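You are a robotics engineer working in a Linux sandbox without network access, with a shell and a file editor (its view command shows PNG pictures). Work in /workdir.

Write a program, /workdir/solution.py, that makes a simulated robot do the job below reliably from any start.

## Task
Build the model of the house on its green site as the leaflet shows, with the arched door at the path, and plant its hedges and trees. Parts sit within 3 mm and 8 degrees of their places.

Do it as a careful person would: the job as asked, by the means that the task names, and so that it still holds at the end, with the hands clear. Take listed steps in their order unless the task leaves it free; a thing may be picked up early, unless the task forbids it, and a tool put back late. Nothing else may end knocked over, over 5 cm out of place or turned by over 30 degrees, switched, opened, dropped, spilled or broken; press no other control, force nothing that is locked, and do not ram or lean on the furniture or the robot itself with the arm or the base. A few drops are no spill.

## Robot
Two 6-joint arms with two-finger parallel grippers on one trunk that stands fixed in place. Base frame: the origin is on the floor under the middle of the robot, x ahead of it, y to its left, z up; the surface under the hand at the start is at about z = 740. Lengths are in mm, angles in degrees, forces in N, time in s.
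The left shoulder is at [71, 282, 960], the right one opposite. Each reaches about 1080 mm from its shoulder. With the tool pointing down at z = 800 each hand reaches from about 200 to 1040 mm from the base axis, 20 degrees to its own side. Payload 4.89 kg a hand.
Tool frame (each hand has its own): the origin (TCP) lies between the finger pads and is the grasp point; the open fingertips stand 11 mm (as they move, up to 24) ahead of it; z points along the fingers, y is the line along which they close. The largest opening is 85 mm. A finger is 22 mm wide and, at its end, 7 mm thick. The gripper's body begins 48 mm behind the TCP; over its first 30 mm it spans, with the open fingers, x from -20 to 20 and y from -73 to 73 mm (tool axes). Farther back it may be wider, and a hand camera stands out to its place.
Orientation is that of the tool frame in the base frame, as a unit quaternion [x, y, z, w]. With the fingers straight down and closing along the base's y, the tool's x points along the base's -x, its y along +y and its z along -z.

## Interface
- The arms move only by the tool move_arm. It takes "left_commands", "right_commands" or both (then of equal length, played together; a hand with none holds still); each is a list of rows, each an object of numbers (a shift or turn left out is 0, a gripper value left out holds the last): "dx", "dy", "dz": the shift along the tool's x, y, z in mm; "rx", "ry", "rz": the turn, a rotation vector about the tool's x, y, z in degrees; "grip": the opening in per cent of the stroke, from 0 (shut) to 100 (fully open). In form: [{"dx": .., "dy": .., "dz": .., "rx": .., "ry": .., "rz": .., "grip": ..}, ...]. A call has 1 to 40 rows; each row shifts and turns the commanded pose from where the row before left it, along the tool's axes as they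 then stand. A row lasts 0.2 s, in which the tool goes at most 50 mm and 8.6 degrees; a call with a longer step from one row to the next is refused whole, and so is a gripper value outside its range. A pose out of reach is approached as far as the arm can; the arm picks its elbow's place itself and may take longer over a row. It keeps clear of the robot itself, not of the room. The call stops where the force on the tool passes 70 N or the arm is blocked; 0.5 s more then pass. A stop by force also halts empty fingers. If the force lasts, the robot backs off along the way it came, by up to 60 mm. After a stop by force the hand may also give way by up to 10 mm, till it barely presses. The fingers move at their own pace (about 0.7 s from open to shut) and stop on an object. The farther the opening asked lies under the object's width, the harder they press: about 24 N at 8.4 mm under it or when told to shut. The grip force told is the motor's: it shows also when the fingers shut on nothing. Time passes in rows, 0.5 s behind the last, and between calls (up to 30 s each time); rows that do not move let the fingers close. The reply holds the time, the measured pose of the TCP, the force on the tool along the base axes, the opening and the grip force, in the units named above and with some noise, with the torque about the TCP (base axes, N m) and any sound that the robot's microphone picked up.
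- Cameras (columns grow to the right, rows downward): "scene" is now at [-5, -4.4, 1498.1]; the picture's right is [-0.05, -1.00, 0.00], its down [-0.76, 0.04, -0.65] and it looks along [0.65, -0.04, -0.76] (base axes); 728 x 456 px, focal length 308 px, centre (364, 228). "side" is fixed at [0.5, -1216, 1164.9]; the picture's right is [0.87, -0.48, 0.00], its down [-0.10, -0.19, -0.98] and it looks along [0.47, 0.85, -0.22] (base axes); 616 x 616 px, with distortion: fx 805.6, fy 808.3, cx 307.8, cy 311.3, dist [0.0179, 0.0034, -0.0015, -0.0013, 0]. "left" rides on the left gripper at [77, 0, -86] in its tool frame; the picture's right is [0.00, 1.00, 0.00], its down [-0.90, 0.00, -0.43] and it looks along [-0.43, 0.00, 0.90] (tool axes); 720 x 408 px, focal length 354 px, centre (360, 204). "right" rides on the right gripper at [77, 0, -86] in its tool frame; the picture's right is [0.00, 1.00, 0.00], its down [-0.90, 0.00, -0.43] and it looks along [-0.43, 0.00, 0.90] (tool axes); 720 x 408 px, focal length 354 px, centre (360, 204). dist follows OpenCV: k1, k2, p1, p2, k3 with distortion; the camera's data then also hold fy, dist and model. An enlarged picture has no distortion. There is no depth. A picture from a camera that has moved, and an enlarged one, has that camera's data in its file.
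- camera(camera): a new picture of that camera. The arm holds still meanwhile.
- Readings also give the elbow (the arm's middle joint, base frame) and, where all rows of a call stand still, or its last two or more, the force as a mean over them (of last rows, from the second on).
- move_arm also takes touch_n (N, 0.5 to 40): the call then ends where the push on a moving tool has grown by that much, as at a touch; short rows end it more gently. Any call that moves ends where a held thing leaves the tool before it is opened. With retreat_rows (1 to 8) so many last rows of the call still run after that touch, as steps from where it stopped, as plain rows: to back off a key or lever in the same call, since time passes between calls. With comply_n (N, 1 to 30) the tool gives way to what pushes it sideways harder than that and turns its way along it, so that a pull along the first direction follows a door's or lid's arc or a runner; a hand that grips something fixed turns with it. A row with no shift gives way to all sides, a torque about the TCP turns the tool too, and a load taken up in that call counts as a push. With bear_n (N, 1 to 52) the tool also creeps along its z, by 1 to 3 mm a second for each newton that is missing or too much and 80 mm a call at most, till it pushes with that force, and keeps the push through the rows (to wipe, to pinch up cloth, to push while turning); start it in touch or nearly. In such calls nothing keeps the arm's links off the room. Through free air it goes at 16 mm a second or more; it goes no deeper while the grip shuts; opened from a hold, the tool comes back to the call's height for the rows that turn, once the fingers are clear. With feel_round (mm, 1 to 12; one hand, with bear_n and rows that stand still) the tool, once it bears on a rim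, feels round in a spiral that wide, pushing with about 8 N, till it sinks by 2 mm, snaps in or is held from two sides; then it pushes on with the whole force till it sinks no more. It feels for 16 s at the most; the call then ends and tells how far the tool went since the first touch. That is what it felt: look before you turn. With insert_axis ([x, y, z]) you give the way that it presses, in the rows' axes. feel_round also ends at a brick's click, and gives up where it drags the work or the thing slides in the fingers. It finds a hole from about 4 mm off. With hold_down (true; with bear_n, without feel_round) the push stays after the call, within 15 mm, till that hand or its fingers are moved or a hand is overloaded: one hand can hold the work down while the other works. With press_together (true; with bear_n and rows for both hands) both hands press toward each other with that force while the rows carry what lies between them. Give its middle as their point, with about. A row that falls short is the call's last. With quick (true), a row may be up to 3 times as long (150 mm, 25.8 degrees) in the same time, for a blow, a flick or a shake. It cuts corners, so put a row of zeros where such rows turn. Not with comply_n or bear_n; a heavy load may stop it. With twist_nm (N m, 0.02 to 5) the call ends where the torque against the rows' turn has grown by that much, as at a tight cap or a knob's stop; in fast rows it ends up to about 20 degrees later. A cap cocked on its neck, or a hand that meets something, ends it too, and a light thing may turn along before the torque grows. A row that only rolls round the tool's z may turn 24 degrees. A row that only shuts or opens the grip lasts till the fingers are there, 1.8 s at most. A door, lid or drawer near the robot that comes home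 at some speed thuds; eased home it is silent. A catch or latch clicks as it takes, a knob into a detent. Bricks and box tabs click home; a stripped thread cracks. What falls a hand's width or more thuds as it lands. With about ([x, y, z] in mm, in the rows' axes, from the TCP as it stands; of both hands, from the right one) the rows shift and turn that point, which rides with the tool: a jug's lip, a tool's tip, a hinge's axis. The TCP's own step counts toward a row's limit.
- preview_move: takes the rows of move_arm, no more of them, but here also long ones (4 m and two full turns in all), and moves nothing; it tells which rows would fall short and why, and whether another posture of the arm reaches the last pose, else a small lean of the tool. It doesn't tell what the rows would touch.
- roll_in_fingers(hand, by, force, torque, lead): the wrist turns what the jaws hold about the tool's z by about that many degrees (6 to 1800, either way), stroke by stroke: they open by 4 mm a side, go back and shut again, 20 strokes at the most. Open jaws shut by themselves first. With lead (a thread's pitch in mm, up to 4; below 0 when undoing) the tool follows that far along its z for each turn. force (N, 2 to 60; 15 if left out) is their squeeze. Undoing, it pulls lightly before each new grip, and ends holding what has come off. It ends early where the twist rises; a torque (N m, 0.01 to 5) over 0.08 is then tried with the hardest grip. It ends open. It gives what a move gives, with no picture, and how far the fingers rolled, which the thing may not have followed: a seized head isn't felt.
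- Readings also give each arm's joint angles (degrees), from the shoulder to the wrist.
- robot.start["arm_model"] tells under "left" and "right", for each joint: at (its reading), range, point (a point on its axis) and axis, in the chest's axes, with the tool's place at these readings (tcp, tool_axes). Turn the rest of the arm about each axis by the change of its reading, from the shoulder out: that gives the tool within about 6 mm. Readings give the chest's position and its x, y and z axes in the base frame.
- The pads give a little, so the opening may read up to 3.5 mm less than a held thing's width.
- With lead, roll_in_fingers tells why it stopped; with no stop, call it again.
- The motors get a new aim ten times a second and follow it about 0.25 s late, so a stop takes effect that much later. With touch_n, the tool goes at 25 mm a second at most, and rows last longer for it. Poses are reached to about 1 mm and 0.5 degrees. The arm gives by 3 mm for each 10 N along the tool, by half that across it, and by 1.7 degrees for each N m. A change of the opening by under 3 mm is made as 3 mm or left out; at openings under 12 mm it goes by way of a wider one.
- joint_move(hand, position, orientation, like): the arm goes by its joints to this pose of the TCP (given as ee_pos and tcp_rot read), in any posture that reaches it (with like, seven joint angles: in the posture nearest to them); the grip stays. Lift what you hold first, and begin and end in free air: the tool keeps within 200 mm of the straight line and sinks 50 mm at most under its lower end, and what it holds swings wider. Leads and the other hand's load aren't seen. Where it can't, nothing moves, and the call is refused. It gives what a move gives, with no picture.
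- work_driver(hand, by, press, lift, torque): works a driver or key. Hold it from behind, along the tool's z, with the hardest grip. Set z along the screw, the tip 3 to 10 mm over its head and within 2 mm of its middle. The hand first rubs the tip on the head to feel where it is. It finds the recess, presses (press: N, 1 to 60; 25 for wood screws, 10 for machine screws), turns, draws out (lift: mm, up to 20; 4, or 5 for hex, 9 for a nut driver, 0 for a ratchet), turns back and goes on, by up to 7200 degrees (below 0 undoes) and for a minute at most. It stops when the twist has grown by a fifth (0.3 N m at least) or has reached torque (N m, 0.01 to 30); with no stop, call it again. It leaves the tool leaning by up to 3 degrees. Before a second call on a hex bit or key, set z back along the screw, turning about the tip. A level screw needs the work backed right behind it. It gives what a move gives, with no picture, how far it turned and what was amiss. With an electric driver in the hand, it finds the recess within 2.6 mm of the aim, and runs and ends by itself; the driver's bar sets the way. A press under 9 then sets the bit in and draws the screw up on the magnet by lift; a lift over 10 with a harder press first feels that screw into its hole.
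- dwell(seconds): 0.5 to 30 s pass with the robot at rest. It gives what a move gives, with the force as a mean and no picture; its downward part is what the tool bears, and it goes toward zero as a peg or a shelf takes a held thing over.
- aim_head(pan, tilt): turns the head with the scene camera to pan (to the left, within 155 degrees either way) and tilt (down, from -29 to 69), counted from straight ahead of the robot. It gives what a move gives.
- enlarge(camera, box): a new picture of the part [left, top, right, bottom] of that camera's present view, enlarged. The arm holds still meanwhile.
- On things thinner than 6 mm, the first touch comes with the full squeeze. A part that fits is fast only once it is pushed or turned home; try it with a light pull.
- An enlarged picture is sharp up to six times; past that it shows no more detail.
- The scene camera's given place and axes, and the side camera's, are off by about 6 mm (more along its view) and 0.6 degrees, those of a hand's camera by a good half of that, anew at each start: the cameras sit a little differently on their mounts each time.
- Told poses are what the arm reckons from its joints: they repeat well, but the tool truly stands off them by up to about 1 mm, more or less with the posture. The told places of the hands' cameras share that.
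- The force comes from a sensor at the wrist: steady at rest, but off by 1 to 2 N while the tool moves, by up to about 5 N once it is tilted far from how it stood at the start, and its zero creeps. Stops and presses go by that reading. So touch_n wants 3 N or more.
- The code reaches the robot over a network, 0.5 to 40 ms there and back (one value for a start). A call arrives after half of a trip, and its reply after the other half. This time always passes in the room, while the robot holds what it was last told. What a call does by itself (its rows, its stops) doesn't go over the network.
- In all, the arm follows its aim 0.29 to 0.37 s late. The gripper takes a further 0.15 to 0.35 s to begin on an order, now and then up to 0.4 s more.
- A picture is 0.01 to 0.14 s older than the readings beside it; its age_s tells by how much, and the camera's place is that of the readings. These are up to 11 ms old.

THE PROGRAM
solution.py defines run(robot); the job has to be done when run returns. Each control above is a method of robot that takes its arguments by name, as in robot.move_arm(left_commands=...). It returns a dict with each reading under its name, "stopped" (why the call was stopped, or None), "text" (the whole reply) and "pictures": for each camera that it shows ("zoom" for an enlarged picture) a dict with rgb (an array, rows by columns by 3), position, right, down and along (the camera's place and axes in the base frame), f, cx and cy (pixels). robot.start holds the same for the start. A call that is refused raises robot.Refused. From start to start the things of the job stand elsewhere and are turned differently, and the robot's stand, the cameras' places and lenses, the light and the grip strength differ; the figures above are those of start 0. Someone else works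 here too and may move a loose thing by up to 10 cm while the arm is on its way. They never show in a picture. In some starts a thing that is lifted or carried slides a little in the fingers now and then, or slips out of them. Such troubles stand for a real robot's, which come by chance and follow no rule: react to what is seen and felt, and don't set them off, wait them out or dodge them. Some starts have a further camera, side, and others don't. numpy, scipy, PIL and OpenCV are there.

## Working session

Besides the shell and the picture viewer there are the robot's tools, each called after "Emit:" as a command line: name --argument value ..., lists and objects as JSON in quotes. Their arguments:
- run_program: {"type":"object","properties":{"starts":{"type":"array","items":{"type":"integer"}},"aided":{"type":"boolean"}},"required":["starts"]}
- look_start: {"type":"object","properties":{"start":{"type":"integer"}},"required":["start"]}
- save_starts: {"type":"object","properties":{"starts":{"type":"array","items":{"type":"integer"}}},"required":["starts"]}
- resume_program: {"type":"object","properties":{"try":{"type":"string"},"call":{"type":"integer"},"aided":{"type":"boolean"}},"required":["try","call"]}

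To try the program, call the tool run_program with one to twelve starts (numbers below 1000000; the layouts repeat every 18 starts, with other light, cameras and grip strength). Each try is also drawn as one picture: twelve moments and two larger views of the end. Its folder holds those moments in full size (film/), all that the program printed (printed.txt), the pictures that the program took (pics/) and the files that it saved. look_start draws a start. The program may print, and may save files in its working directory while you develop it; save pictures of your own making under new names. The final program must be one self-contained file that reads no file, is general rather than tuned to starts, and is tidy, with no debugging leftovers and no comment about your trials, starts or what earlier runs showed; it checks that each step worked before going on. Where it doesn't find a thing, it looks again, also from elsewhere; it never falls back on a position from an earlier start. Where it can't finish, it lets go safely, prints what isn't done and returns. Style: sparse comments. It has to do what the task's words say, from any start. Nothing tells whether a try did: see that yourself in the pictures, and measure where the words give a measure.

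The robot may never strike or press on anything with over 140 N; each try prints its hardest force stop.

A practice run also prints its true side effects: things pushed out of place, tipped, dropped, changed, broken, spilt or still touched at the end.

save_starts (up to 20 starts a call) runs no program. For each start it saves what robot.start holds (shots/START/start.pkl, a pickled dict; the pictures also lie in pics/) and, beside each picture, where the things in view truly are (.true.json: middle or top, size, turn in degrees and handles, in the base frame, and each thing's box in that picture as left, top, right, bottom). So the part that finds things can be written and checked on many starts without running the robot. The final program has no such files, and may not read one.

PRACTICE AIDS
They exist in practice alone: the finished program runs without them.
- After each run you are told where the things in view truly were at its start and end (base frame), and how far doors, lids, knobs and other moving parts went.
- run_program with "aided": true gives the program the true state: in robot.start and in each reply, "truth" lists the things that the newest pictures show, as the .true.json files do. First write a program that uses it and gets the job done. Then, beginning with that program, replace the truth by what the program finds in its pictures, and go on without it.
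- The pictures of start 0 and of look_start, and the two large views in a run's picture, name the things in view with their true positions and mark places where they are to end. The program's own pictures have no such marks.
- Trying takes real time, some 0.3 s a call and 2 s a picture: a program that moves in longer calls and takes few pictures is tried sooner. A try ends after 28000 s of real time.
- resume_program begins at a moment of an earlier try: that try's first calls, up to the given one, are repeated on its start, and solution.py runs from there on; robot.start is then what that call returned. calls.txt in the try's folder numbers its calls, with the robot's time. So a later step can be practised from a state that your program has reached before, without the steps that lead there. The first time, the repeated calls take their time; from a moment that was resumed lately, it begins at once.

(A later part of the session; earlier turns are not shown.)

```bash
cd /workdir && cat src/c_find.py src/b_parts.py
```

```text
# ---------------------------------------------------------------- finding things

def stiff(body, frame, deviations):
    """The stiffness for a fit in which the body strays by so much along and about a frame's axes."""
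    A = adjoint(inv(frame) @ body.world) / np.array(deviations, float)[:, None]
    return A.T @ A


def loose(body, deviations):
    """The stiffness for a fit in which the body's middle strays by so much along and about the base axes."""
    return stiff(body, shift(body.middle), deviations)


def scan(view, body, spots, others=()):
    """How well the body matches the picture with its middle moved to each of the pixel spots."""
    _, uv, normals, _ = view.outline(body, others, 3.0, 0)
    dots, paints = view.skin(body, others)
    if len(uv) < 6:
        return np.zeros(len(spots))
    moves = np.round(spots - view.project(body.middle)).astype(np.int32)

    def mean(maps, points, layers):
        some = slice(None, None, len(points) // 70 + 1)
        u, v = (points[some, k].astype(np.int32) + moves[:, k, None] for k in (0, 1))
        seen = (u >= 0) & (v >= 0) & (u < view.size[0]) & (v < view.size[1])
        return (np.take(maps, (layers[some] * view.size[1] + v) * view.size[0] + u, mode='clip') * seen).mean(1) / 255

    score = mean(view.ridges, uv, facing(normals))
    for paint in set(paints):
        mine = dots[paints == paint]
        score += 0.6 * len(mine) / len(dots) * mean(view.likeness(paint), mine, np.zeros(len(mine), int))
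    return score


def coarse(view, body):
    return view.near(body.middle, 32 / body.shape.radius)


def moved_to(view, body, spot):
    ray = view.rays(spot)
    return shift(view.eye + ray * view.f / view.scale(body.middle) - body.middle) @ body.world


def slide(view, body, within, others=()):
    """The pose to which the body has to slide across the picture, by so many mm at most, to match it best."""
    view = coarse(view, body)
    reach = int(within * view.scale(body.middle)) + 1
    moves = np.mgrid[-reach:reach + 1, -reach:reach + 1].reshape(2, -1).T
    spots = view.project(body.middle) + moves
    score = scan(view, body, spots, others) - 0.06 * np.linalg.norm(moves, axis=1) / reach
    return moved_to(view, body, spots[score.argmax()])


class Match:
    """How well a body agrees with pictures: the shares of its edges and colours that are there, and the edge length seen."""

    def __init__(self, body, views, others=()):
        edges, colours, self.length = [np.zeros(0)], [np.zeros(0)], 0.0
        for view in views:
            view = view.near(body.middle, 1.6)
            _, uv, normals, _ = view.outline(body, others, 2.5, 0)
            edges.append(view.edge_at(uv, normals))
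            self.length = max(self.length, 2.5 * len(uv) / view.scale(body.middle))
            dots, paints = view.skin(body, others)
            for paint in set(paints):
                colours.append(view.paint_at(dots[paints == paint], paint))
        edges, colours = np.concatenate(edges), np.concatenate(colours)
        self.edges = edges.mean() if len(edges) > 8 else 0.0
        self.colours = colours.mean() if len(colours) > 2 else 0.5
        self.quality = 0.7 * self.edges + 0.3 * self.colours - max(0, 0.45 - self.colours)

    @property
    def evidence(self):
        return (self.quality - 0.5) * self.length ** 0.5


def refine(body, views, others=(), deviations=(6, 6, 1.5, 2, 2, 8)):
    """Fits a free-standing body to the pictures, coarsely first."""
    views = [v for v in views if v.shows(body)]
    stiffness = {body: loose(body, deviations)}
    fit([(coarse(v, body), body) for v in views], stiffness, others, (3,), 3.0)
    fit([(v.near(body.middle, 2), body) for v in views], stiffness, others, (4, 2.5))
    return Match(body, views, others)


def resting(view, shape, R, spot, floor, bodies=()):
    """The pose, turned by R and seen at the spot, in which the shape lies on the floor level or on a broad body."""
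    rise = -apply(R, shape.hull - shape.middle)[:, 2].min()
    point = view.ground(spot, floor + rise)
    if bodies:
        points = view.ground(spot, floor + rise + np.arange(170, -15, -2.0)[:, None])
        under = hidden(points - Z * rise, point + Z * 1e5, [body for body in bodies if body.shape.radius > 90], 0)
        point = points[under.argmax()] if under.any() else point
    return placed(R, point - apply(R, shape.middle))


def search(view, kind, downs, floor, bodies, region, most, cells=8):
    """Likely poses of a kind in a picture, with one of some directions down; region tells for points whether it may be there."""
    shape, anyhow, centre = kind.shape, downs is kind.any_way, view.ground(view.size / 2, floor)
    view = view.near(centre, (24 if anyhow else 32) / shape.radius).without(bodies)
    spots = np.mgrid[1:view.size[0]:2, 1:view.size[1]:2].reshape(2, -1).T
    points = view.ground(spots, floor + 25)
    size = max(3, int(shape.radius * view.scale(centre)))
    colour = view.likeness(shape.colour) / 255
    for body in bodies:
        if body.shape.colour == shape.colour:
            cv2.fillConvexPoly(colour, cv2.convexHull(view.project(apply(body.world, body.shape.hull)).astype(np.int32)), 0.1)
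    colour = cv2.blur(colour, (size, size))[spots[:, 1], spots[:, 0]]
    busy = cv2.blur(view.ridges.max(0) / 255, (2 * size, 2 * size))[spots[:, 1], spots[:, 0]]
    fill = 0.6 * np.median(np.ptp(shape.hull, axis=0)) / shape.radius  # of the window, at the most
    promise = np.where(region(points) & (colour > 0.1), np.minimum(colour, fill) * np.minimum(busy, 0.4), 0)
    leaflet = [body for body in bodies if body.shape is EASEL.shape]
    promise[hidden(points, view.eye, view.covers) | hidden(view.ground(spots, floor - 25), view.eye, leaflet)] = 0
    cell, found = np.inf if anyhow else max(0.07 * view.f, 0.6 * size), []
    for _ in range(cells):
        if promise.max() < 0.02:
            break
        anchor = spots[promise.argmax()]
        near = np.abs(spots - anchor).max(1) <= cell
        some = spots[np.argsort(-promise * near)[:min(200 * cells, np.count_nonzero(promise * near))]]
        promise[near] = 0
        for down in downs:
            upright = abs(down[2]) > 0.99
            for yaw in np.arange(0, 360 / kind.order if upright else 360, 9 if anyhow else 7.5) if kind.order or not upright else [0]:
                R = turn(Z, yaw) @ align(down, -Z)
                score = scan(view, Body(shape, resting(view, shape, R, anchor, floor)), some)
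                found.append((score.max(), R, anchor, some[score.argmax()]))
    poses = []
    for _, R, anchor, spot in sorted(found, key=lambda f: -f[0])[:40 * most]:
        R = align(view.rays(anchor), view.rays(spot)) @ R if anyhow else R
        if len(poses) < most and all(np.abs(spot - s).max() > size / 3 or kind.miss(R, Q)[1] > 25 for Q, s in poses):
            poses.append((R, spot))
    return [resting(view, shape, R, spot, floor, bodies) for R, spot in poses]


def lined_up(body, view, views):
    """The match and the pose of the body where, along its ray of one view, the other views agree best."""
    ray = view.eye - body.middle
    moves = np.arange(-60, 120, 2.5)[:, None] * unit(ray)
    smalls = [coarse(other, body) for other in views if other is not view]
    score = sum(scan(small, body, small.project(body.middle + moves)) for small in smalls)
    return score.max(), shift(moves[score.argmax()]) @ body.world


def leaning(kind, slot, views, others):
    """The pose, aslant in a slot, in which a wall matches the pictures best."""
    poses = [slot @ shift(0, 0, abs(lean) / 10) @ turn(X, lean) for lean in range(-36, 37, 3)]
    return max(poses, key=lambda T: Match(Body(kind.shape, T), views, others).evidence)


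def settled(kind, poses, views, others, deviations=(6, 6, 4, 8, 8, 8), doubt=None):
    """The poses fitted to the pictures, as (match, part) pairs with the most telling first."""
    pairs = []
    for T in poses:
        part = Part(kind, T)
        match = refine(part, views, others, deviations)
        match.quality -= doubt(part, others) if doubt else 0
        pairs.append((match, part))
    return sorted(pairs, key=lambda pair: -pair[0].evidence)


def lead(first, second, views, others):
    """By how much the pictures favour one of two poses, going by the edges in which they differ."""
    total = 0.0
    for view in views:
        view = view.near(first.middle, 3)
        marks = [view.outline(body, others, 2.5, 0, FAINT)[1:3] for body in (first, second)]
        trees = [cKDTree(np.c_[uv, 3 * (n[:, 0] ** 2 - n[:, 1] ** 2), 6 * n[:, 0] * n[:, 1]]) for uv, n in marks]
        for sign, (uv, normals), mine, theirs in zip((1, -1), marks, trees, trees[::-1]):
            own = theirs.query(mine.data)[0] > 2.5
            if theirs.n and own.any():
                total += sign * (np.exp(-view.steps(uv[own], normals[own], 2)[0] ** 2 / 2).max(1) - 0.45).sum()
    return total


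def trunk_ways(T, views, others):
    """Poses of a round tree at T, turned about its crown to where the pictures show a trunk."""
    k, centre = np.arange(2500) + 0.5, apply(T, Z * 53)
    z = 1 - k / 1250
    ways = np.c_[np.cos(2.39996 * k) * np.sqrt(1 - z * z), np.sin(2.39996 * k) * np.sqrt(1 - z * z), z]
    points, score = centre - ways * np.arange(25, 52, 5)[:, None, None], 0
    for view in views:
        view = view.near(centre, 1.2)
        uv = view.project(points)
        normals = np.broadcast_to(unit(uv[-1] - uv[0]) @ [[0, 1], [-1, 0]], uv.shape).reshape(-1, 2)
        uv = uv.reshape(-1, 2)
        sides = sum(view.edge_at(uv + side * 3.5 * view.scale(centre) * normals, normals) for side in (-1, 1))
        seen = view.inside(uv) & ~hidden(points.reshape(-1, 3), view.eye, [Body(BALL, shift(centre)), *others, *view.covers])
        score += (((sides + view.paint_at(uv, 'bark')) / 3 - 0.4) * seen).reshape(len(points), -1).sum(0)
    poses = [shift(centre) @ align(T[:3, 2], way) @ shift(-centre) @ T for way in ways[np.argsort(-score)[:40]]]
    return distinct(ROUND_TREE.shape, poses, 12, 3)


def slat_shift(part, view, others):
    """By how many mm the slats run closer to the top edge of a wall than to its foot, and the weight of that."""
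    body, view = Body(part.shape, part.T), view.near(part.middle, 5)
    fit([(view, body)], {body: (1, 1, 1, 0.5, 0.5, 0.5)}, others, (3, 2.5), 3.0)
    end, face, height = body.shape.bounds[1]
    eye, inward = apply(inv(body.T), view.eye), np.arange(-0.9, 8, 0.2)
    lengths, weight = [], abs(unit(eye - body.shape.middle)[1]) * view.scale(body.middle)
    for z in (height - inward, inward):
        points = apply(body.T, corners(np.arange(4 - end, end - 4, 0.3), (face * np.sign(eye[1]),), z)).reshape(-1, len(z), 3)
        uv = view.project(points)
        seen = view.inside(uv).all(1) & ~hidden(points[:, 0], view.eye, [*others, *view.covers])
        light = np.log(view.sample(view.smooth, uv).sum(-1) + 12)
        stripes = (light - cv2.blur(light, (1, 13)))[seen]
        pattern = stripes[:, -15:].mean(1)
        lengths.append(0.2 * (pattern @ stripes[:, :-15]).sum() / max(pattern @ pattern, 1e-6))
        weight *= min(1, seen.sum() / 150)
    return lengths[0] - lengths[1], weight


def upside_down(part, views, others):
    """Whether the slats of a wall show that its top edge has been taken for its foot."""
    cues = [slat_shift(part, view, others) for view in views]
    return sum(np.clip(mm, -1, 1) * weight for mm, weight in cues if weight > 0.5) < 0


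def best_twin(match, part, views, others, doubt=None):
    """Of a fitted part and the poses that are easily taken for it, the one that the pictures bear out best."""
    kind = part.kind
    for _ in range(2):
        first = part
        poses = trunk_ways(part.T, views, others) if kind is ROUND_TREE else [part.T @ twin for twin in kind.twins]
        for rival_match, rival in settled(kind, poses, views, others, (4, 4, 4, 5, 5, 5), doubt):
            if rival_match.quality > match.quality - 0.12 and lead(rival, part, views, others) > 3 + 10 * (part.T[2, 2] - rival.T[2, 2]):
                match, part = rival_match, rival
        if part is first:
            break
    return match, part


def slipped(views, body, tool, rolls, others, most=5):
    """The poses that match the pictures best among those that a held body can slide or swing to between the pads."""
    moves = corners(np.arange(-18, 19, 2), (0,), np.arange(-18, 19, 2)) - 10 * unit(tool[2, :3] * (1, 0, 1))
    moves, pivot = moves @ tool[:3, :3].T, tool @ shift(0, 0, 10)
    views, found = [view.near(body.middle, 1.2) for view in views], []
    usual = 20 + sum(len(view.outline(body, others, 4.0, 0)[0]) for view in views)
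    for swing, roll in itertools.product(range(-36, 37, 3), rolls):
        T = pivot @ turn(Y, swing) @ turn(X, roll) @ inv(pivot) @ body.world
        seen = []
        for view in views:
            points, _, normals, _ = view.outline(Body(body.shape, T), others, 4.0, 0)
            uv = view.project(apply(T, points) + moves[:, None])
            seen.append(np.where(view.inside(uv), view.edge_at(uv, normals), 0.45))
        seen = np.hstack(seen)
        score = (seen - 0.45).sum(1) / usual - np.linalg.norm(moves, axis=1) / 500 - np.hypot(swing, roll) / 600
        found += [(score[k], shift(moves[k]) @ T) for k in np.argsort(-score)[:8]]
    return distinct(body.shape, [T for _, T in sorted(found, key=lambda pair: -pair[0])], 4.5, most)


def distinct(shape, poses, by, most):
    """The first few of the poses that lie more than so many mm apart."""
    out = []
    for T in poses:
        if len(out) < most and all(apart(shape, T, other) > by for other in out):
            out.append(T)
    return out


def apart(shape, A, B):
    return np.linalg.norm(apply(A, shape.hull) - apply(B, shape.hull), axis=1).max()


def hits(body, views, others):
    """For each visible edge point of the body: how exactly it lies on an edge of the pictures, from 0 to 1."""
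    out = [np.zeros(4)]
    for view in views:
        view = view.near(body.middle, 2.6)
        _, uv, normals, _ = view.outline(body, others, 2.5, 0)
        if len(uv):
            out.append((np.exp(-view.steps(uv, normals, 2)[0] ** 2 / 2).max(1) + view.edge_at(uv, normals)) / 2)
    return np.concatenate(out)


# ---------------------------------------------------------------- the parts

class Kind:
    """A sort of part, with its origin in the middle of its foot and z up.

    order: how many turns about z look alike (0: round); rests: the directions that can point down;
    pinches: (point, closing axis, width, cost); depth: how far it goes in; flips: the axes of half turns
    that are easily overlooked; foot: the size of a square-edged foot.
    """

    def __init__(self, name, shape, order, rests, pinches, depth, flips=(), foot=None):
        self.name, self.shape, self.order, self.depth, self.foot = name, shape, order, depth, foot
        self.rests = [unit(r) for r in rests]
        self.pinches = [(np.array(p, float), axis, width, cost) for p, axis, width, cost in pinches]
        self.alike = [turn(Z, a) for a in np.arange(0, 360, 360 / (order or 24))]
        self.twins = [shift(shape.middle) @ turn(axis, 180) @ shift(-shape.middle) for axis in flips]

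    @cached_property
    def any_way(self):
        """Directions all round that can point down, without those that look alike."""
        out = []
        for polar in range(0, 76 if self.shape.radius > 90 else 181, 15):
            count = int(23.9 * np.sin(np.radians(polar)) / self.order) + 1 if self.order else 1
            out += [apply(turn(Z, 360 * k / count / max(1, self.order)) @ turn(Y, -polar), -Z) for k in range(count)]
        return out

    def nearest(self, T, to):
        """Of the poses that look like T, the one that is turned most like another."""
        if self.order:
            return min((T @ S for S in self.alike), key=lambda A: gap(A, to)[1])
        return placed(align(to[:3, 2], T[:3, 2]) @ to, T[:3, 3])

    def miss(self, T, goal):
        """How far, in mm and degrees, the part at T is from the goal."""
        up = shift(self.shape.middle * Z)
        return gap(self.nearest(T, goal) @ up, goal @ up)


class Part(Body):
    def __init__(self, kind, T):
        super().__init__(kind.shape, T)
        self.kind = kind


def wall(name, length, height, colour, panes=(), arches=(), depth=8):
    end, aside = length / 2 - 13, min(30, length / 2 - 12)
    pinches = [((u, 0, height - 13), Y, 6, min(abs(u) / 4, 8)) for u in sorted({0, -15, 15, -end, end})]
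    pinches += [((u, 0, z), Y, 6, 10) for u, z in ((-end, height / 2), (end, height / 2), (-aside, 13), (aside, 13))]
    pinches += [((u, 0, height / 2), Z, height, 10) for u in (-aside, 0, aside)]
    pinches += [((0, 0, z), X, length, 12) for z in (12, height - 12) if length < 75]
    rests, flips = ([-Z, Y, -Y], (X, Y, Z)) if arches else ([-Z, Y], (X,))
    return Kind(name, wall_shape(length, height, colour, panes, arches), 1 if arches else 2, rests, pinches, depth, flips, (length, 6))


def tree(name, colour, crown, pinches, lying):
    return Kind(name, tree_shape(crown, colour), 0, [-Z, lying], pinches, 11)


SITE = Kind('site', site_shape(), 1, [-Z], [], 0, [Z])
EASEL = Kind('leaflet', easel_shape(), 1, [-Z], [], 0)
PARTITION = wall('partition', 60, 58, 'tan', [(-8, 8, 9, 46)])
STONE = wall('stone wall', 140, 66, 'stone', [(-46, -24, 30, 50), (24, 46, 30, 50)])
ARCHED = wall('arched wall', 140, 66, 'white', arches=[(-41, -19, 21, 56.5), (10, 38, 9, 58.5)])
TALL_GLAZED = wall('tall glazed wall', 95, 66, 'blue', glazing((12, 47), (51, 60)))
SHORT_WHITE = wall('short white wall', 95, 66, 'white', [(-15, 15, 28, 52)])
LONG_SLATTED = wall('long slatted wall', 140, 54, 'rust', depth=7.3)
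LOW_GLAZED = wall('low glazed wall', 95, 54, 'blue', glazing((18, 36), (40, 48)), depth=7.3)
SHORT_SLATTED = wall('short slatted wall', 95, 54, 'rust', depth=7.3)
STAIRS = Kind('staircase', stairs_shape(), 1, [-Z, Y, -Y, X, (-7, 0, 8), (3, 0, -10), (-3, 0, -10)],
              [((10, 0, 32), Y, 22, 0), ((8, 0, 22), Y, 22, 1), ((-10, 0, 10), Y, 22, 8), ((18, 0, 10), Y, 22, 8),
               ((0, 0, 6), X, 56, 12), ((23, 0, 27.5), Z, 55, 12)], 6, (Z, Z - X))
COLUMN = Kind('column', column_shape(), 0, [-Z, X, Z], [((0, 0, 60), Y, 14, 0), ((0, 0, 40), Y, 10, 2), ((0, 0, 13), Y, 14, 8)], 11, [X])
CANOPY = Kind('canopy floor', canopy_shape(), 1, [-Z], [((-12, 0, 37), Y, 22, 0), ((-12, 0, 37), X, 34, 3)], 5.3, [Z])
ROOF = Kind('roof', roof_shape(), 1, [-Z], [((0, 0, 24), X, 28, 0), ((0, 0, 24), Y, 36, 0)], 5.2, [Z])
CHIMNEY = Kind('chimney', chimney_shape(), 4, [-Z, X], [((0, 0, 29), Y, 18, 0), ((0, 0, 7), Y, 18, 8)], 7.5, [X])
HEDGE = Kind('hedge', hedge_shape(), 2, [-Z, (1, 0, -3), Y, Z],
             [((u, 0, 14), Y, 16, abs(u) / 3) for u in (0, -12, 12, -22, 22)] + [((0, 0, 14), X, 70, 10)]
             + [((u, 0, 12), Z, 24, 8) for u in (-22, 22)], 6, [X], (70, 16))
ROUND_TREE = tree('round tree', 'crown', [(31, 5), (41.5, 16.9), (52, 19.5), (62, 18.5), (70.5, 12.1), (74, 2)],
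                  [((0, 0, 53), Y, 39, 0)], (0.945, 0, -0.33))
BALL = Shape().lathe([(20.5 * np.sin(t), 20.5 * np.cos(t)) for t in np.linspace(-1.4, 1.4, 6)])
CYPRESS = tree('cypress', 'leaf', [(17.5, 2.5), (31, 10.85), (51, 10.9), (75, 6.9), (92, 1)], [((0, 0, 46), Y, 22, 0)], X)

# The leaflet's order: the kind, what it stands on, and its place there (x, y, height of the rim, turn).
LEAFLET = [
    (PARTITION, None, (0, -18, 0, 0)), (STAIRS, None, (0, 38, 0, 0)),
    (STONE, None, (51, 0, 0, 90)), (ARCHED, None, (-51, 0, 0, -90)),
    (TALL_GLAZED, None, (0, -67, 0, 0)), (SHORT_WHITE, None, (0, 67, 0, 0)),
    (COLUMN, None, (-84, -60, 0, 0)), (COLUMN, None, (-84, 60, 0, 0)),
    (CANOPY, None, (0, 0, 58, 0)),
    (LONG_SLATTED, CANOPY, (51, 0, 15.5, 90)), (LONG_SLATTED, CANOPY, (-51, 0, 15.5, 90)),
    (LOW_GLAZED, CANOPY, (0, -67, 15.5, 0)), (SHORT_SLATTED, CANOPY, (0, 67, 15.5, 0)),
    (ROOF, CANOPY, (0, 0, 62.2, 0)), (CHIMNEY, ROOF, (27.8, 45.9, 15, 0)),
    (CYPRESS, None, (-45, -122, 0, 0)), (ROUND_TREE, None, (35, 112, 0, 0)), (ROUND_TREE, None, (40, -122, 0, 0)),
    (HEDGE, None, (-127, 75, 0, 90)), (HEDGE, None, (-127, -100, 0, 90)),
]
```

```bash
cd /workdir && cat dev.py x_debug.py snap.py lg.sh
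```

```text
import glob, json, pickle, time, sys
from lib import *
from tools import load
np.set_printoptions(suppress=True,precision=2,linewidth=200)
NAMES={'arched wall':ARCHED,'stone wall':STONE,'long slatted wall':LONG_SLATTED,'short white wall':SHORT_WHITE,'tall glazed wall':TALL_GLAZED,'short slatted wall':SHORT_SLATTED,'low glazed wall':LOW_GLAZED,'partition':PARTITION,'staircase':STAIRS,'porch column':COLUMN,'canopy floor':CANOPY,'flat roof':ROOF,'chimney':CHIMNEY,'hedge':HEDGE}
def folder(k): return sorted(glob.glob(f'runs/01[123]_start{k}'))[-1]+'/'
def truths(things):
    out=[]
    for t in things:
        if t['name'] not in NAMES: continue
        kind=NAMES[t['name']]; R=turn(Z,t['yaw']+(90 if kind in (STAIRS,CANOPY,ROOF) else 0))
        out.append((kind,placed(R,t['centre']-apply(R,kind.shape.middle)),t['tilt']))
    return out
def truth(k):
    out=truths(json.load(open(f'shots/{k}/pics/000_scene.true.json'))['things'])
    return out, shift([T for kd,T,_ in out if kd is STONE][0][:3,3]-[20,242,-19])
def draw(view, bodies, others=(), gain=1.3, z=2):
    im = (255*(view.rgb[:,:,::-1]/255.)**(1/gain)).astype(np.uint8); im=cv2.resize(im,None,fx=z,fy=z,interpolation=cv2.INTER_CUBIC)
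    for b in bodies:
        p,uv,n,_=view.outline(b,others,4)
        if not len(p): continue
        off,st=view.steps(uv,n,3)
        for q,o in zip(uv,np.abs(off).min(1)):
            cv2.circle(im,(int(q[0]*z*8-4),int(q[1]*z*8-4)),6*z,(255,255,0) if o<1.3 else (0,0,255),-1,cv2.LINE_AA,3)
    return im
def mosaic(ims,out,cols=2,w=720):
    ims=[cv2.resize(i,(w,int(w*0.6)),interpolation=cv2.INTER_AREA) for i in ims]
    while len(ims)%cols: ims.append(ims[0]*0)
    cv2.imwrite(out,np.vstack([np.hstack(ims[i:i+cols]) for i in range(0,len(ims),cols)]))
class Fake:
    def __init__(self,run,n):
        self.run,self.n,self.R=run,n,[]
        f=open(run+'/replies.pkl','rb')
        while True:
            try: self.R.append(pickle.load(f))
            except EOFError: break
        files=sorted((f for f in glob.glob(run+'/pics/*.png') if '/000_' not in f),key=lambda f:int(f.split('/')[-1].split('_')[0]))
        calls=[i for i,r in enumerate(self.R) if i and r['pictures']]
        self.files=dict(zip(calls[::-1],files[::-1])); self.start=dict(self.R[0]); self.start['pictures']={k:dict(v,rgb=np.zeros((int(v['cy']*2),int(v['cx']*2),3),np.uint8)) for k,v in self.R[0]['pictures'].items()}
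    def reply(self,n):
        r=dict(self.R[n]); r['pictures']={k:dict(v,rgb=cv2.imread(self.files[n])[:,:,::-1].copy()) for k,v in r['pictures'].items()}
        return r
    def __getattr__(self,name):
        def call(**k):
            self.n+=1; return self.reply(self.n)
        return call
def state(run,n):
    run=sorted(glob.glob(f'runs/{run}*'))[0]; return restore(glob.glob(f'{run}/o/{n}_*.pkl')[0],Fake(run,n))
class Skip(Fake):
    """moves are ignored; each picture is the next recorded one"""
    def bind(self,b):
        self.b=b; b.travel=lambda *a:None; b.park=lambda *a:None
        for a in b.arms: a.go=lambda *x,**k:None
        cov=b.covers
        def covers():
            n=min([i for i in self.files if i>self.n] or [self.n])
            while 'left_ee_pos' not in self.R[n]: n-=1
            for a in b.arms: a.read(self.R[n])
            return cov()
        b.covers=covers
        return b
    def __getattr__(self,name):
        def call(**k):
            self.n=min(i for i in self.files if i>self.n); return self.reply(self.n)
        return call
def skip(run,n):
    run=sorted(glob.glob(f'runs/{run}*'))[0]; f=Skip(run,n); b=restore(glob.glob(f'{run}/o/{n}_*.pkl')[0],f)
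    for k in ('lost','mistakes'): b.__dict__.setdefault(k,[])
    for e in (b.head,*b.eyes.values()): e.__dict__.setdefault('parked',None)
    return f.bind(b)
def hunt_views(run,n,kind,site_point):
    b=skip(run,n); got=[]
    b.look_for=lambda kind,views,searched,region,ways,bar: got.append((views,searched,region))
    b.hunt(kind,b.at(*site_point)); del b.look_for
    return (b,)+got[0]


os.makedirs('o', exist_ok=True)
LOG = open('log.txt', 'w')
def log(*a):
    print(f'[{Tap.n}]', *a, file=LOG, flush=True)
class Tap:
    n = 0
    truth = None
    def __init__(self, robot):
        self.robot, self.Refused = robot, robot.Refused
        self.start = robot.start
        self.out = open('replies.pkl', 'wb'); self.keep(robot.start)
    def keep(self, r):
        r = dict(r); r['pictures'] = {k: {a: b for a, b in v.items() if a != 'rgb'} for k, v in r.get('pictures', {}).items()}
        pickle.dump(r, self.out); self.out.flush()
    def __getattr__(self, name):
        def call(**k):
            r = getattr(self.robot, name)(**k); Tap.n += 1; self.keep(r)
            if r.get('truth'): Tap.truth = r['truth']
            return r
        return call
def wrap(cls, name, after):
    f = getattr(cls, name)
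    def g(self, *a, **k):
        t = time.process_time(); r = f(self, *a, **k); after(self, r, time.process_time() - t, *a, **k); return r
    setattr(cls, name, g)
def rel(T): return twist(inv(B.site.T) @ T)
NAMES = {'porch column': 'column', 'flat roof': 'roof'}
def true_miss(part):
    out = []
    for t in Tap.truth or []:
        if NAMES.get(t['name'], t['name']) == part.kind.name:
            out.append(np.r_[part.middle - t['centre'], t['tilt']])
    return min(out, key=lambda v: np.abs(v[:3]).sum()) if out else ''
def after_send(a, ok, t, poses, rest=0, **o):
    want = poses[-1] if poses else a.aim
    log('  send', a.side[0], len(poses), o.get('touch_n', ''), 'miss', a.pose[:3, 3] - want[:3, 3], twist(a.pose @ inv(want))[3:], 'F', a.force, 'T', np.round(np.array(a.reply[a.side + '_wrist_torque']) * 100).astype(int), 'w', a.width, '' if ok else 'STOP ' + str(a.reply['stopped']).split(':', 1)[-1][:60] + str(a.joints if not a.reply['stopped'] else ''))
wrap(Arm, 'send', after_send)
wrap(Arm, 'grip', lambda a, r, t, o: log('  grip', o, a.width, a.force, a.reply['stopped'] or ''))
wrap(Bench, 'calibrate', lambda b, r, t: log('CAL', f'{t:.0f}s', twist(b.site.T).round(2).tolist(), 'easel', rel(b.easel.T), *[twist(e.mount.T) for e in (b.head, *b.eyes.values())]))
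def after_survey(b, r, t, hands):
    log('SURVEY', f'{t:.0f}s', 'missing', [k.name for k in {s[0] for s in LEAFLET} if b.missing(k)])
    for p in b.parts if not b.placed else ():
        if p not in b.placed.values() and min([max(p.kind.miss(p.T, T)) for T in b.slots(p.kind)] + [9]) > 3: log('   ', p.kind.name, rel(shift(p.middle))[:3], 'tilt', round(angle(p.T[:3, 2], Z)), true_miss(p))
wrap(Bench, 'survey', after_survey)
wrap(Bench, 'inspect', lambda b, r, t, p, a: log(' inspect', f'{t:.0f}s', rel(p.T), true_miss(p)))
def show(p): return p and f'{p.arm.side} {p.cost:.1f} {apply(p.grip.T, Z * tip(p.grip.width))} w{p.grip.width} stance {p.stance.cost:.1f} t{tilt(p.stance.T):.0f} o{p.stance.opening}'
wrap(Builder, 'plan', lambda b, p, t, *a: log(' plan', f'{t:.0f}s', show(p)))
wrap(Builder, 'pass_on', lambda b, p, t, *a: p and log(' relay', f'{t:.0f}s', show(p), rel(p.stance.T)[:3]))
wrap(Builder, 'way_out', lambda b, r, t, p: log('WAY OUT', f'{t:.0f}s', *[m[:2] for m in r[:4]]))
wrap(Builder, 'askew', lambda b, r, t, n, v: log(' askew', n, round(r, 1)))
wrap(Builder, 'straighten', lambda b, r, t, n: log('STRAIGHTEN', n))
wrap(Builder, 'stand_up', lambda b, r, t, p: log('STAND UP', bool(r), rel(p.T)))
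wrap(Builder, 'put_down', lambda b, p, t, *a: log('PUT DOWN'))
def after_hunt(b, r, t, kind, point):
    log('HUNT', f'{t:.0f}s', kind.name, 'missing', b.missing(kind), *[(rel(shift(p.middle))[:3], round(angle(p.T[:3, 2], Z)), true_miss(p)) for p in b.parts[-1:] if p.kind is kind])
    cv2.imwrite(f'o/{Tap.n}.jpg', overlay(LAST[:1] + LAST[-2:], b.parts[-1], b.things()))
wrap(Bench, 'hunt', after_hunt)
wrap(Bench, 'measure', lambda b, m, t, p, poses, fr, dv, s, views: log(' measure', f'{m.edges:.2f}/{m.colours:.2f}', len(views), rel(p.T), rel(s.T) if s is not b.site else '', true_miss(p)))
_ss = slat_shift
def slat_shift(*a):
    r = _ss(*a); log(' slats', np.array(r).round(2).tolist()); return r
_vo = Bench.views_of
def vo(self, *a, **k):
    global LAST
    LAST = _vo(self, *a, **k); return LAST
Bench.views_of = vo
def drawn(name, part):
    f = getattr(Bench, name)
    def g(self, *a):
        if name != 'measure': snapshot(self, f'o/{Tap.n}_{name}.pkl')
        try: return f(self, *a)
        finally:
            if part: cv2.imwrite(f'o/{Tap.n}.jpg', overlay(LAST, a[0], self.things(), [self.site]))
    setattr(Bench, name, g)
drawn('measure', 1); drawn('inspect', 1); drawn('measure_load', 0); drawn('survey', 0); drawn('hunt', 0)
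_ml = Bench.measure_load
def ml(self, arm, *a):
    old = arm.hold; r = _ml(self, arm, *a); log(' in hand', twist(inv(arm.hold) @ old), '' if r else 'UNCLEAR'); return r
Bench.measure_load = ml
_co = Builder.carry_out
def co(self, number):
    log('STEP', number, LEAFLET[number][0].name); snapshot(self, f'o/{Tap.n}_step.pkl')
    try: _co(self, number)
    except Trouble as e:
        log('TROUBLE', e); raise
    if os.path.exists('/workdir/stop.txt') and number >= int(open('/workdir/stop.txt').read()): log('DONE', number); raise SystemError
    log('DONE', number, np.array(LEAFLET[number][0].miss(self.placed[number].T, self.place(number, True))))
Builder.carry_out = co
_init = Builder.__init__
def init(self, robot):
    global B
    B = self; _init(self, robot)
Builder.__init__ = init
import random
_go, DROPPED = Arm.go, set()
def go(self, *goals, step=45.0):
    key = len(B.placed)
    if self.load and key not in DROPPED and os.path.exists('/workdir/drop.txt'):
        DROPPED.add(key)
        if random.random() < float(open('/workdir/drop.txt').read()):
            poses, joints, start = [], self.joints, self.aim
            for goal in goals:
                if max(gap(start, goal)) > 0.2:
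                    more, joints = self.way(start, joints, goal, step); poses, start = poses + more + [goal] * 2, goal
            poses = poses[:40]; k = random.randrange(len(poses)); poses = poses[:k + 3]
            rows = [dict(zip(('dx', 'dy', 'dz', 'rx', 'ry', 'rz'), twist(inv(A) @ C).tolist())) for A, C in zip([self.aim] + poses, poses)]
            rows[k]['grip'] = min(100, (self.width + 10) / 0.85)
            self.read(self.robot.move_arm(**{self.side + '_commands': rows + [{}]})); self.aim = self.pose
            part, self.load = self.load, None; part.T = self.pose @ inv(self.hold)
            log('TEST DROP', part.kind.name, k, rel(part.T)[:3]); raise Dropped(part)
    return _go(self, *goals, step=step)
Arm.go = go
_run = run
def run(robot):
    t = time.time()
    if os.path.exists('/workdir/drop.txt'): globals()['print'] = (lambda p: lambda *a, **k: p(*a, **k) if k or not str(a[0]).endswith('fingers') else None)(print)
    try:
        if os.path.exists('/workdir/resume.txt'):
            global B
            name = open('/workdir/resume.txt').read().strip(); Tap.n = int(name.split('/')[-1].split('_')[0])
            B = restore(name, Tap(robot)); B.assemble()
        else: _run(Tap(robot))
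    except Exception:
        log(traceback.format_exc()); print(traceback.format_exc()[-600:])
    print(f'{time.time() - t:.0f}s real, cpu {time.process_time():.0f}, {Tap.n} calls, placed', len(B.placed))


import pickle, json, os, time, sys, traceback
np.set_printoptions(suppress=True, precision=1, linewidth=220)
def _named():
    g = globals(); out = {}
    for k, v in list(g.items()):
        if isinstance(v, type) and v.__module__ == Kind.__module__: out[k] = v
        if isinstance(v, Kind): out[k] = v; out[k + '.shape'] = v.shape
    return out
def snapshot(b, name):
    ids = {id(v): k for k, v in _named().items()}; ids[id(b.robot)] = 'robot'; ids[id(b.tray.shape)] = 'tray'
    class P(pickle.Pickler):
        def persistent_id(self, o):
            if isinstance(o, np.ndarray) and o.dtype == np.uint8 and o.ndim == 3: return ('rgb', o.shape)
            return ids.get(id(o))
    with open(name, 'wb') as f: P(f).dump(b)
def restore(name, robot):
    names = _named(); names['robot'] = robot; names['tray'] = tray_shape()
    class U(pickle.Unpickler):
        def persistent_load(self, k): return np.zeros(k[1], np.uint8) if isinstance(k, tuple) else names[k]
    b = U(open(name, 'rb')).load(); b.__dict__.setdefault('tried', [])
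    for a in b.arms:
        if not hasattr(a, 'beside'): a.beside = [Body(gripper(85), b.other(a).home)]; a.limits[2, 0] += 14
    return b
def overlay(views, part, others, extra=()):
    ims = []
    for v in views:
        im = (255 * (v.rgb[:, :, ::-1] / 255.) ** 0.8).astype(np.uint8)
        for b, good in [(part, (255, 255, 0))] + [(x, (255, 0, 255)) for x in extra]:
            p, uv, n, _ = v.outline(b, others, 6)
            if len(p):
                for q, o in zip(uv, np.abs(v.steps(uv, n, 3)[0]).min(1)):
                    cv2.circle(im, (int(q[0] * 8 - 4), int(q[1] * 8 - 4)), 9, good if o < 1.6 else (0, 0, 255), -1, cv2.LINE_AA, 3)
        ims.append(cv2.resize(im, (660, 400), interpolation=cv2.INTER_AREA))
    return np.hstack(ims)
#!/bin/bash
# lg.sh run from to
awk -v a=${2:-0} -v b=${3:-99999} '{n=substr($1,2)+0; if ($1 !~ /^\[[0-9]+\]$/) n=p; p=n; if (n>=a && n<=b) print}' $(ls -d runs/$1* | head -1)/log.txt | sed 's/  */ /g; s/\[ /[/g; s/ \]/]/g' | cut -c1-${W:-150}
```

```bash
cd /workdir && W=170 ./lg.sh 031_start503 40 130 | grep -E "DONE|TROUBLE|HUNT|WAY OUT|STAND|DROP|PUT|askew|plan|inspect|SURVEY|^\[[0-9]+\] +[a-z]+ \[" | head -40; ls runs/031_start503/o | head -50; cat ov.py
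```

```text
[42] SURVEY 226s missing []
[42] roof [-183.8 -275.1 -5.9] tilt 0 [-0.2 -0.9 -0.3 0.]
[42] hedge [-231.5 117.2 -9.7] tilt 2 [0.8 -0.5 -0.1 0.]
[42] hedge [-215.5 -34.7 -10.] tilt 2 [16.5 -152.4 -0.4 0.]
[42] chimney [-141.6 298.4 0.4] tilt 2 [1. -0.4 -0. 0.]
[42] staircase [-203.5 312.2 9.1] tilt 13 [-0.9 -1.5 3.7 0.]
[42] plan 1s left 6.0 [0. 0. 31.] w6 stance 0.1 t0 o16
[46] inspect 1s [-109. 383.6 -18.9 -0.3 -0. -90.1] [0.9 -1.3 -0.2 0.]
[46] plan 0s left 5.6 [0. 0. 31.] w6 stance -0.3 t0 o16
[53] TEST DROP partition 4 [-84. 290.7 60.8]
[53] TROUBLE it slipped out of the fingers
[64] HUNT 87s partition missing 1
[67] SURVEY 26s missing []
[67] roof [-183.8 -275.1 -5.9] tilt 0 [-0.2 -0.9 -0.3 0.]
[67] hedge [-231.5 117.2 -9.7] tilt 2 [0.8 -0.5 -0.1 0.]
[67] hedge [-215.5 -34.7 -10.] tilt 2 [16.5 -152.4 -0.4 0.]
[67] chimney [-141.6 298.4 0.4] tilt 2 [1. -0.4 -0. 0.]
[67] staircase [-203.5 312.2 9.1] tilt 13 [-0.9 -1.5 3.7 0.]
[67] partition [180.7 -159.4 -6.8] tilt 3 [258.5 -516.8 -12.1 24.]
[67] plan 2s right 49.6 [0. -1.2 44.8] w60 stance 12.3 t42 o70
[71] TROUBLE it is not where it was
[81] HUNT 68s partition missing 1
[84] SURVEY 31s missing []
[84] roof [-183.8 -275.1 -5.9] tilt 0 [-0.2 -0.9 -0.3 0.]
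[84] hedge [-231.5 117.2 -9.7] tilt 2 [0.8 -0.5 -0.1 0.]
[84] hedge [-215.5 -34.7 -10.] tilt 2 [16.5 -152.4 -0.4 0.]
[84] chimney [-141.6 298.4 0.4] tilt 2 [1. -0.4 -0. 0.]
[84] staircase [-203.5 312.2 9.1] tilt 13 [-0.9 -1.5 3.7 0.]
[84] partition [189.7 -161.1 -7.1] tilt 3 [267.5 -518.6 -12.3 24.]
[84] plan 2s right 43.2 [0. -0.8 44.5] w60 stance 10.8 t27 o70
[88] TROUBLE it is not where it was
[98] HUNT 86s partition missing 1
[101] SURVEY 33s missing []
[101] roof [-183.8 -275.1 -5.9] tilt 0 [-0.2 -0.9 -0.3 0.]
[101] hedge [-231.5 117.2 -9.7] tilt 2 [0.8 -0.5 -0.1 0.]
[101] hedge [-215.5 -34.7 -10.] tilt 2 [16.5 -152.4 -0.4 0.]
[101] chimney [-141.6 298.4 0.4] tilt 2 [1. -0.4 -0. 0.]
[101] staircase [-203.5 312.2 9.1] tilt 13 [-0.9 -1.5 3.7 0.]
[101] partition [180.4 -159.5 -6.8] tilt 3 [258.2 -516.9 -12.1 24.]
[101] plan 2s right 49.8 [0. -1.2 44.8] w60 stance 12.4 t42 o70
101_step.pkl
102_inspect.pkl
105.jpg
106_hunt.pkl
115.jpg
115_survey.pkl
118_step.pkl
119_inspect.pkl
122.jpg
123_hunt.pkl
132.jpg
132_survey.pkl
135_step.pkl
135_survey.pkl
149_inspect.pkl
152.jpg
153_hunt.pkl
161.jpg
161_survey.pkl
164_step.pkl
165_inspect.pkl
168.jpg
169_hunt.pkl
178.jpg
178_survey.pkl
181_step.pkl
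181_survey.pkl
194_hunt.pkl
202.jpg
202_hunt.pkl
210.jpg
210_hunt.pkl
218.jpg
218_hunt.pkl
225.jpg
225_hunt.pkl
232.jpg
232_hunt.pkl
240.jpg
240_hunt.pkl
248.jpg
248_hunt.pkl
256.jpg
256_hunt.pkl
263.jpg
264_inspect.pkl
267.jpg
268_hunt.pkl
276.jpg
276_survey.pkl
import sys,glob,cv2,numpy as np
run=glob.glob(f'runs/{sys.argv[1]}*')[0]
ims=[cv2.imread(f'{run}/o/{n}.jpg') for n in sys.argv[2:]]
w=max(i.shape[1] for i in ims); im=np.vstack([np.pad(i,((0,0),(0,w-i.shape[1]),(0,0))) for i in ims])
cv2.imwrite('v/a.jpg',cv2.resize(im,None,fx=0.8,fy=0.8,interpolation=cv2.INTER_AREA))
```

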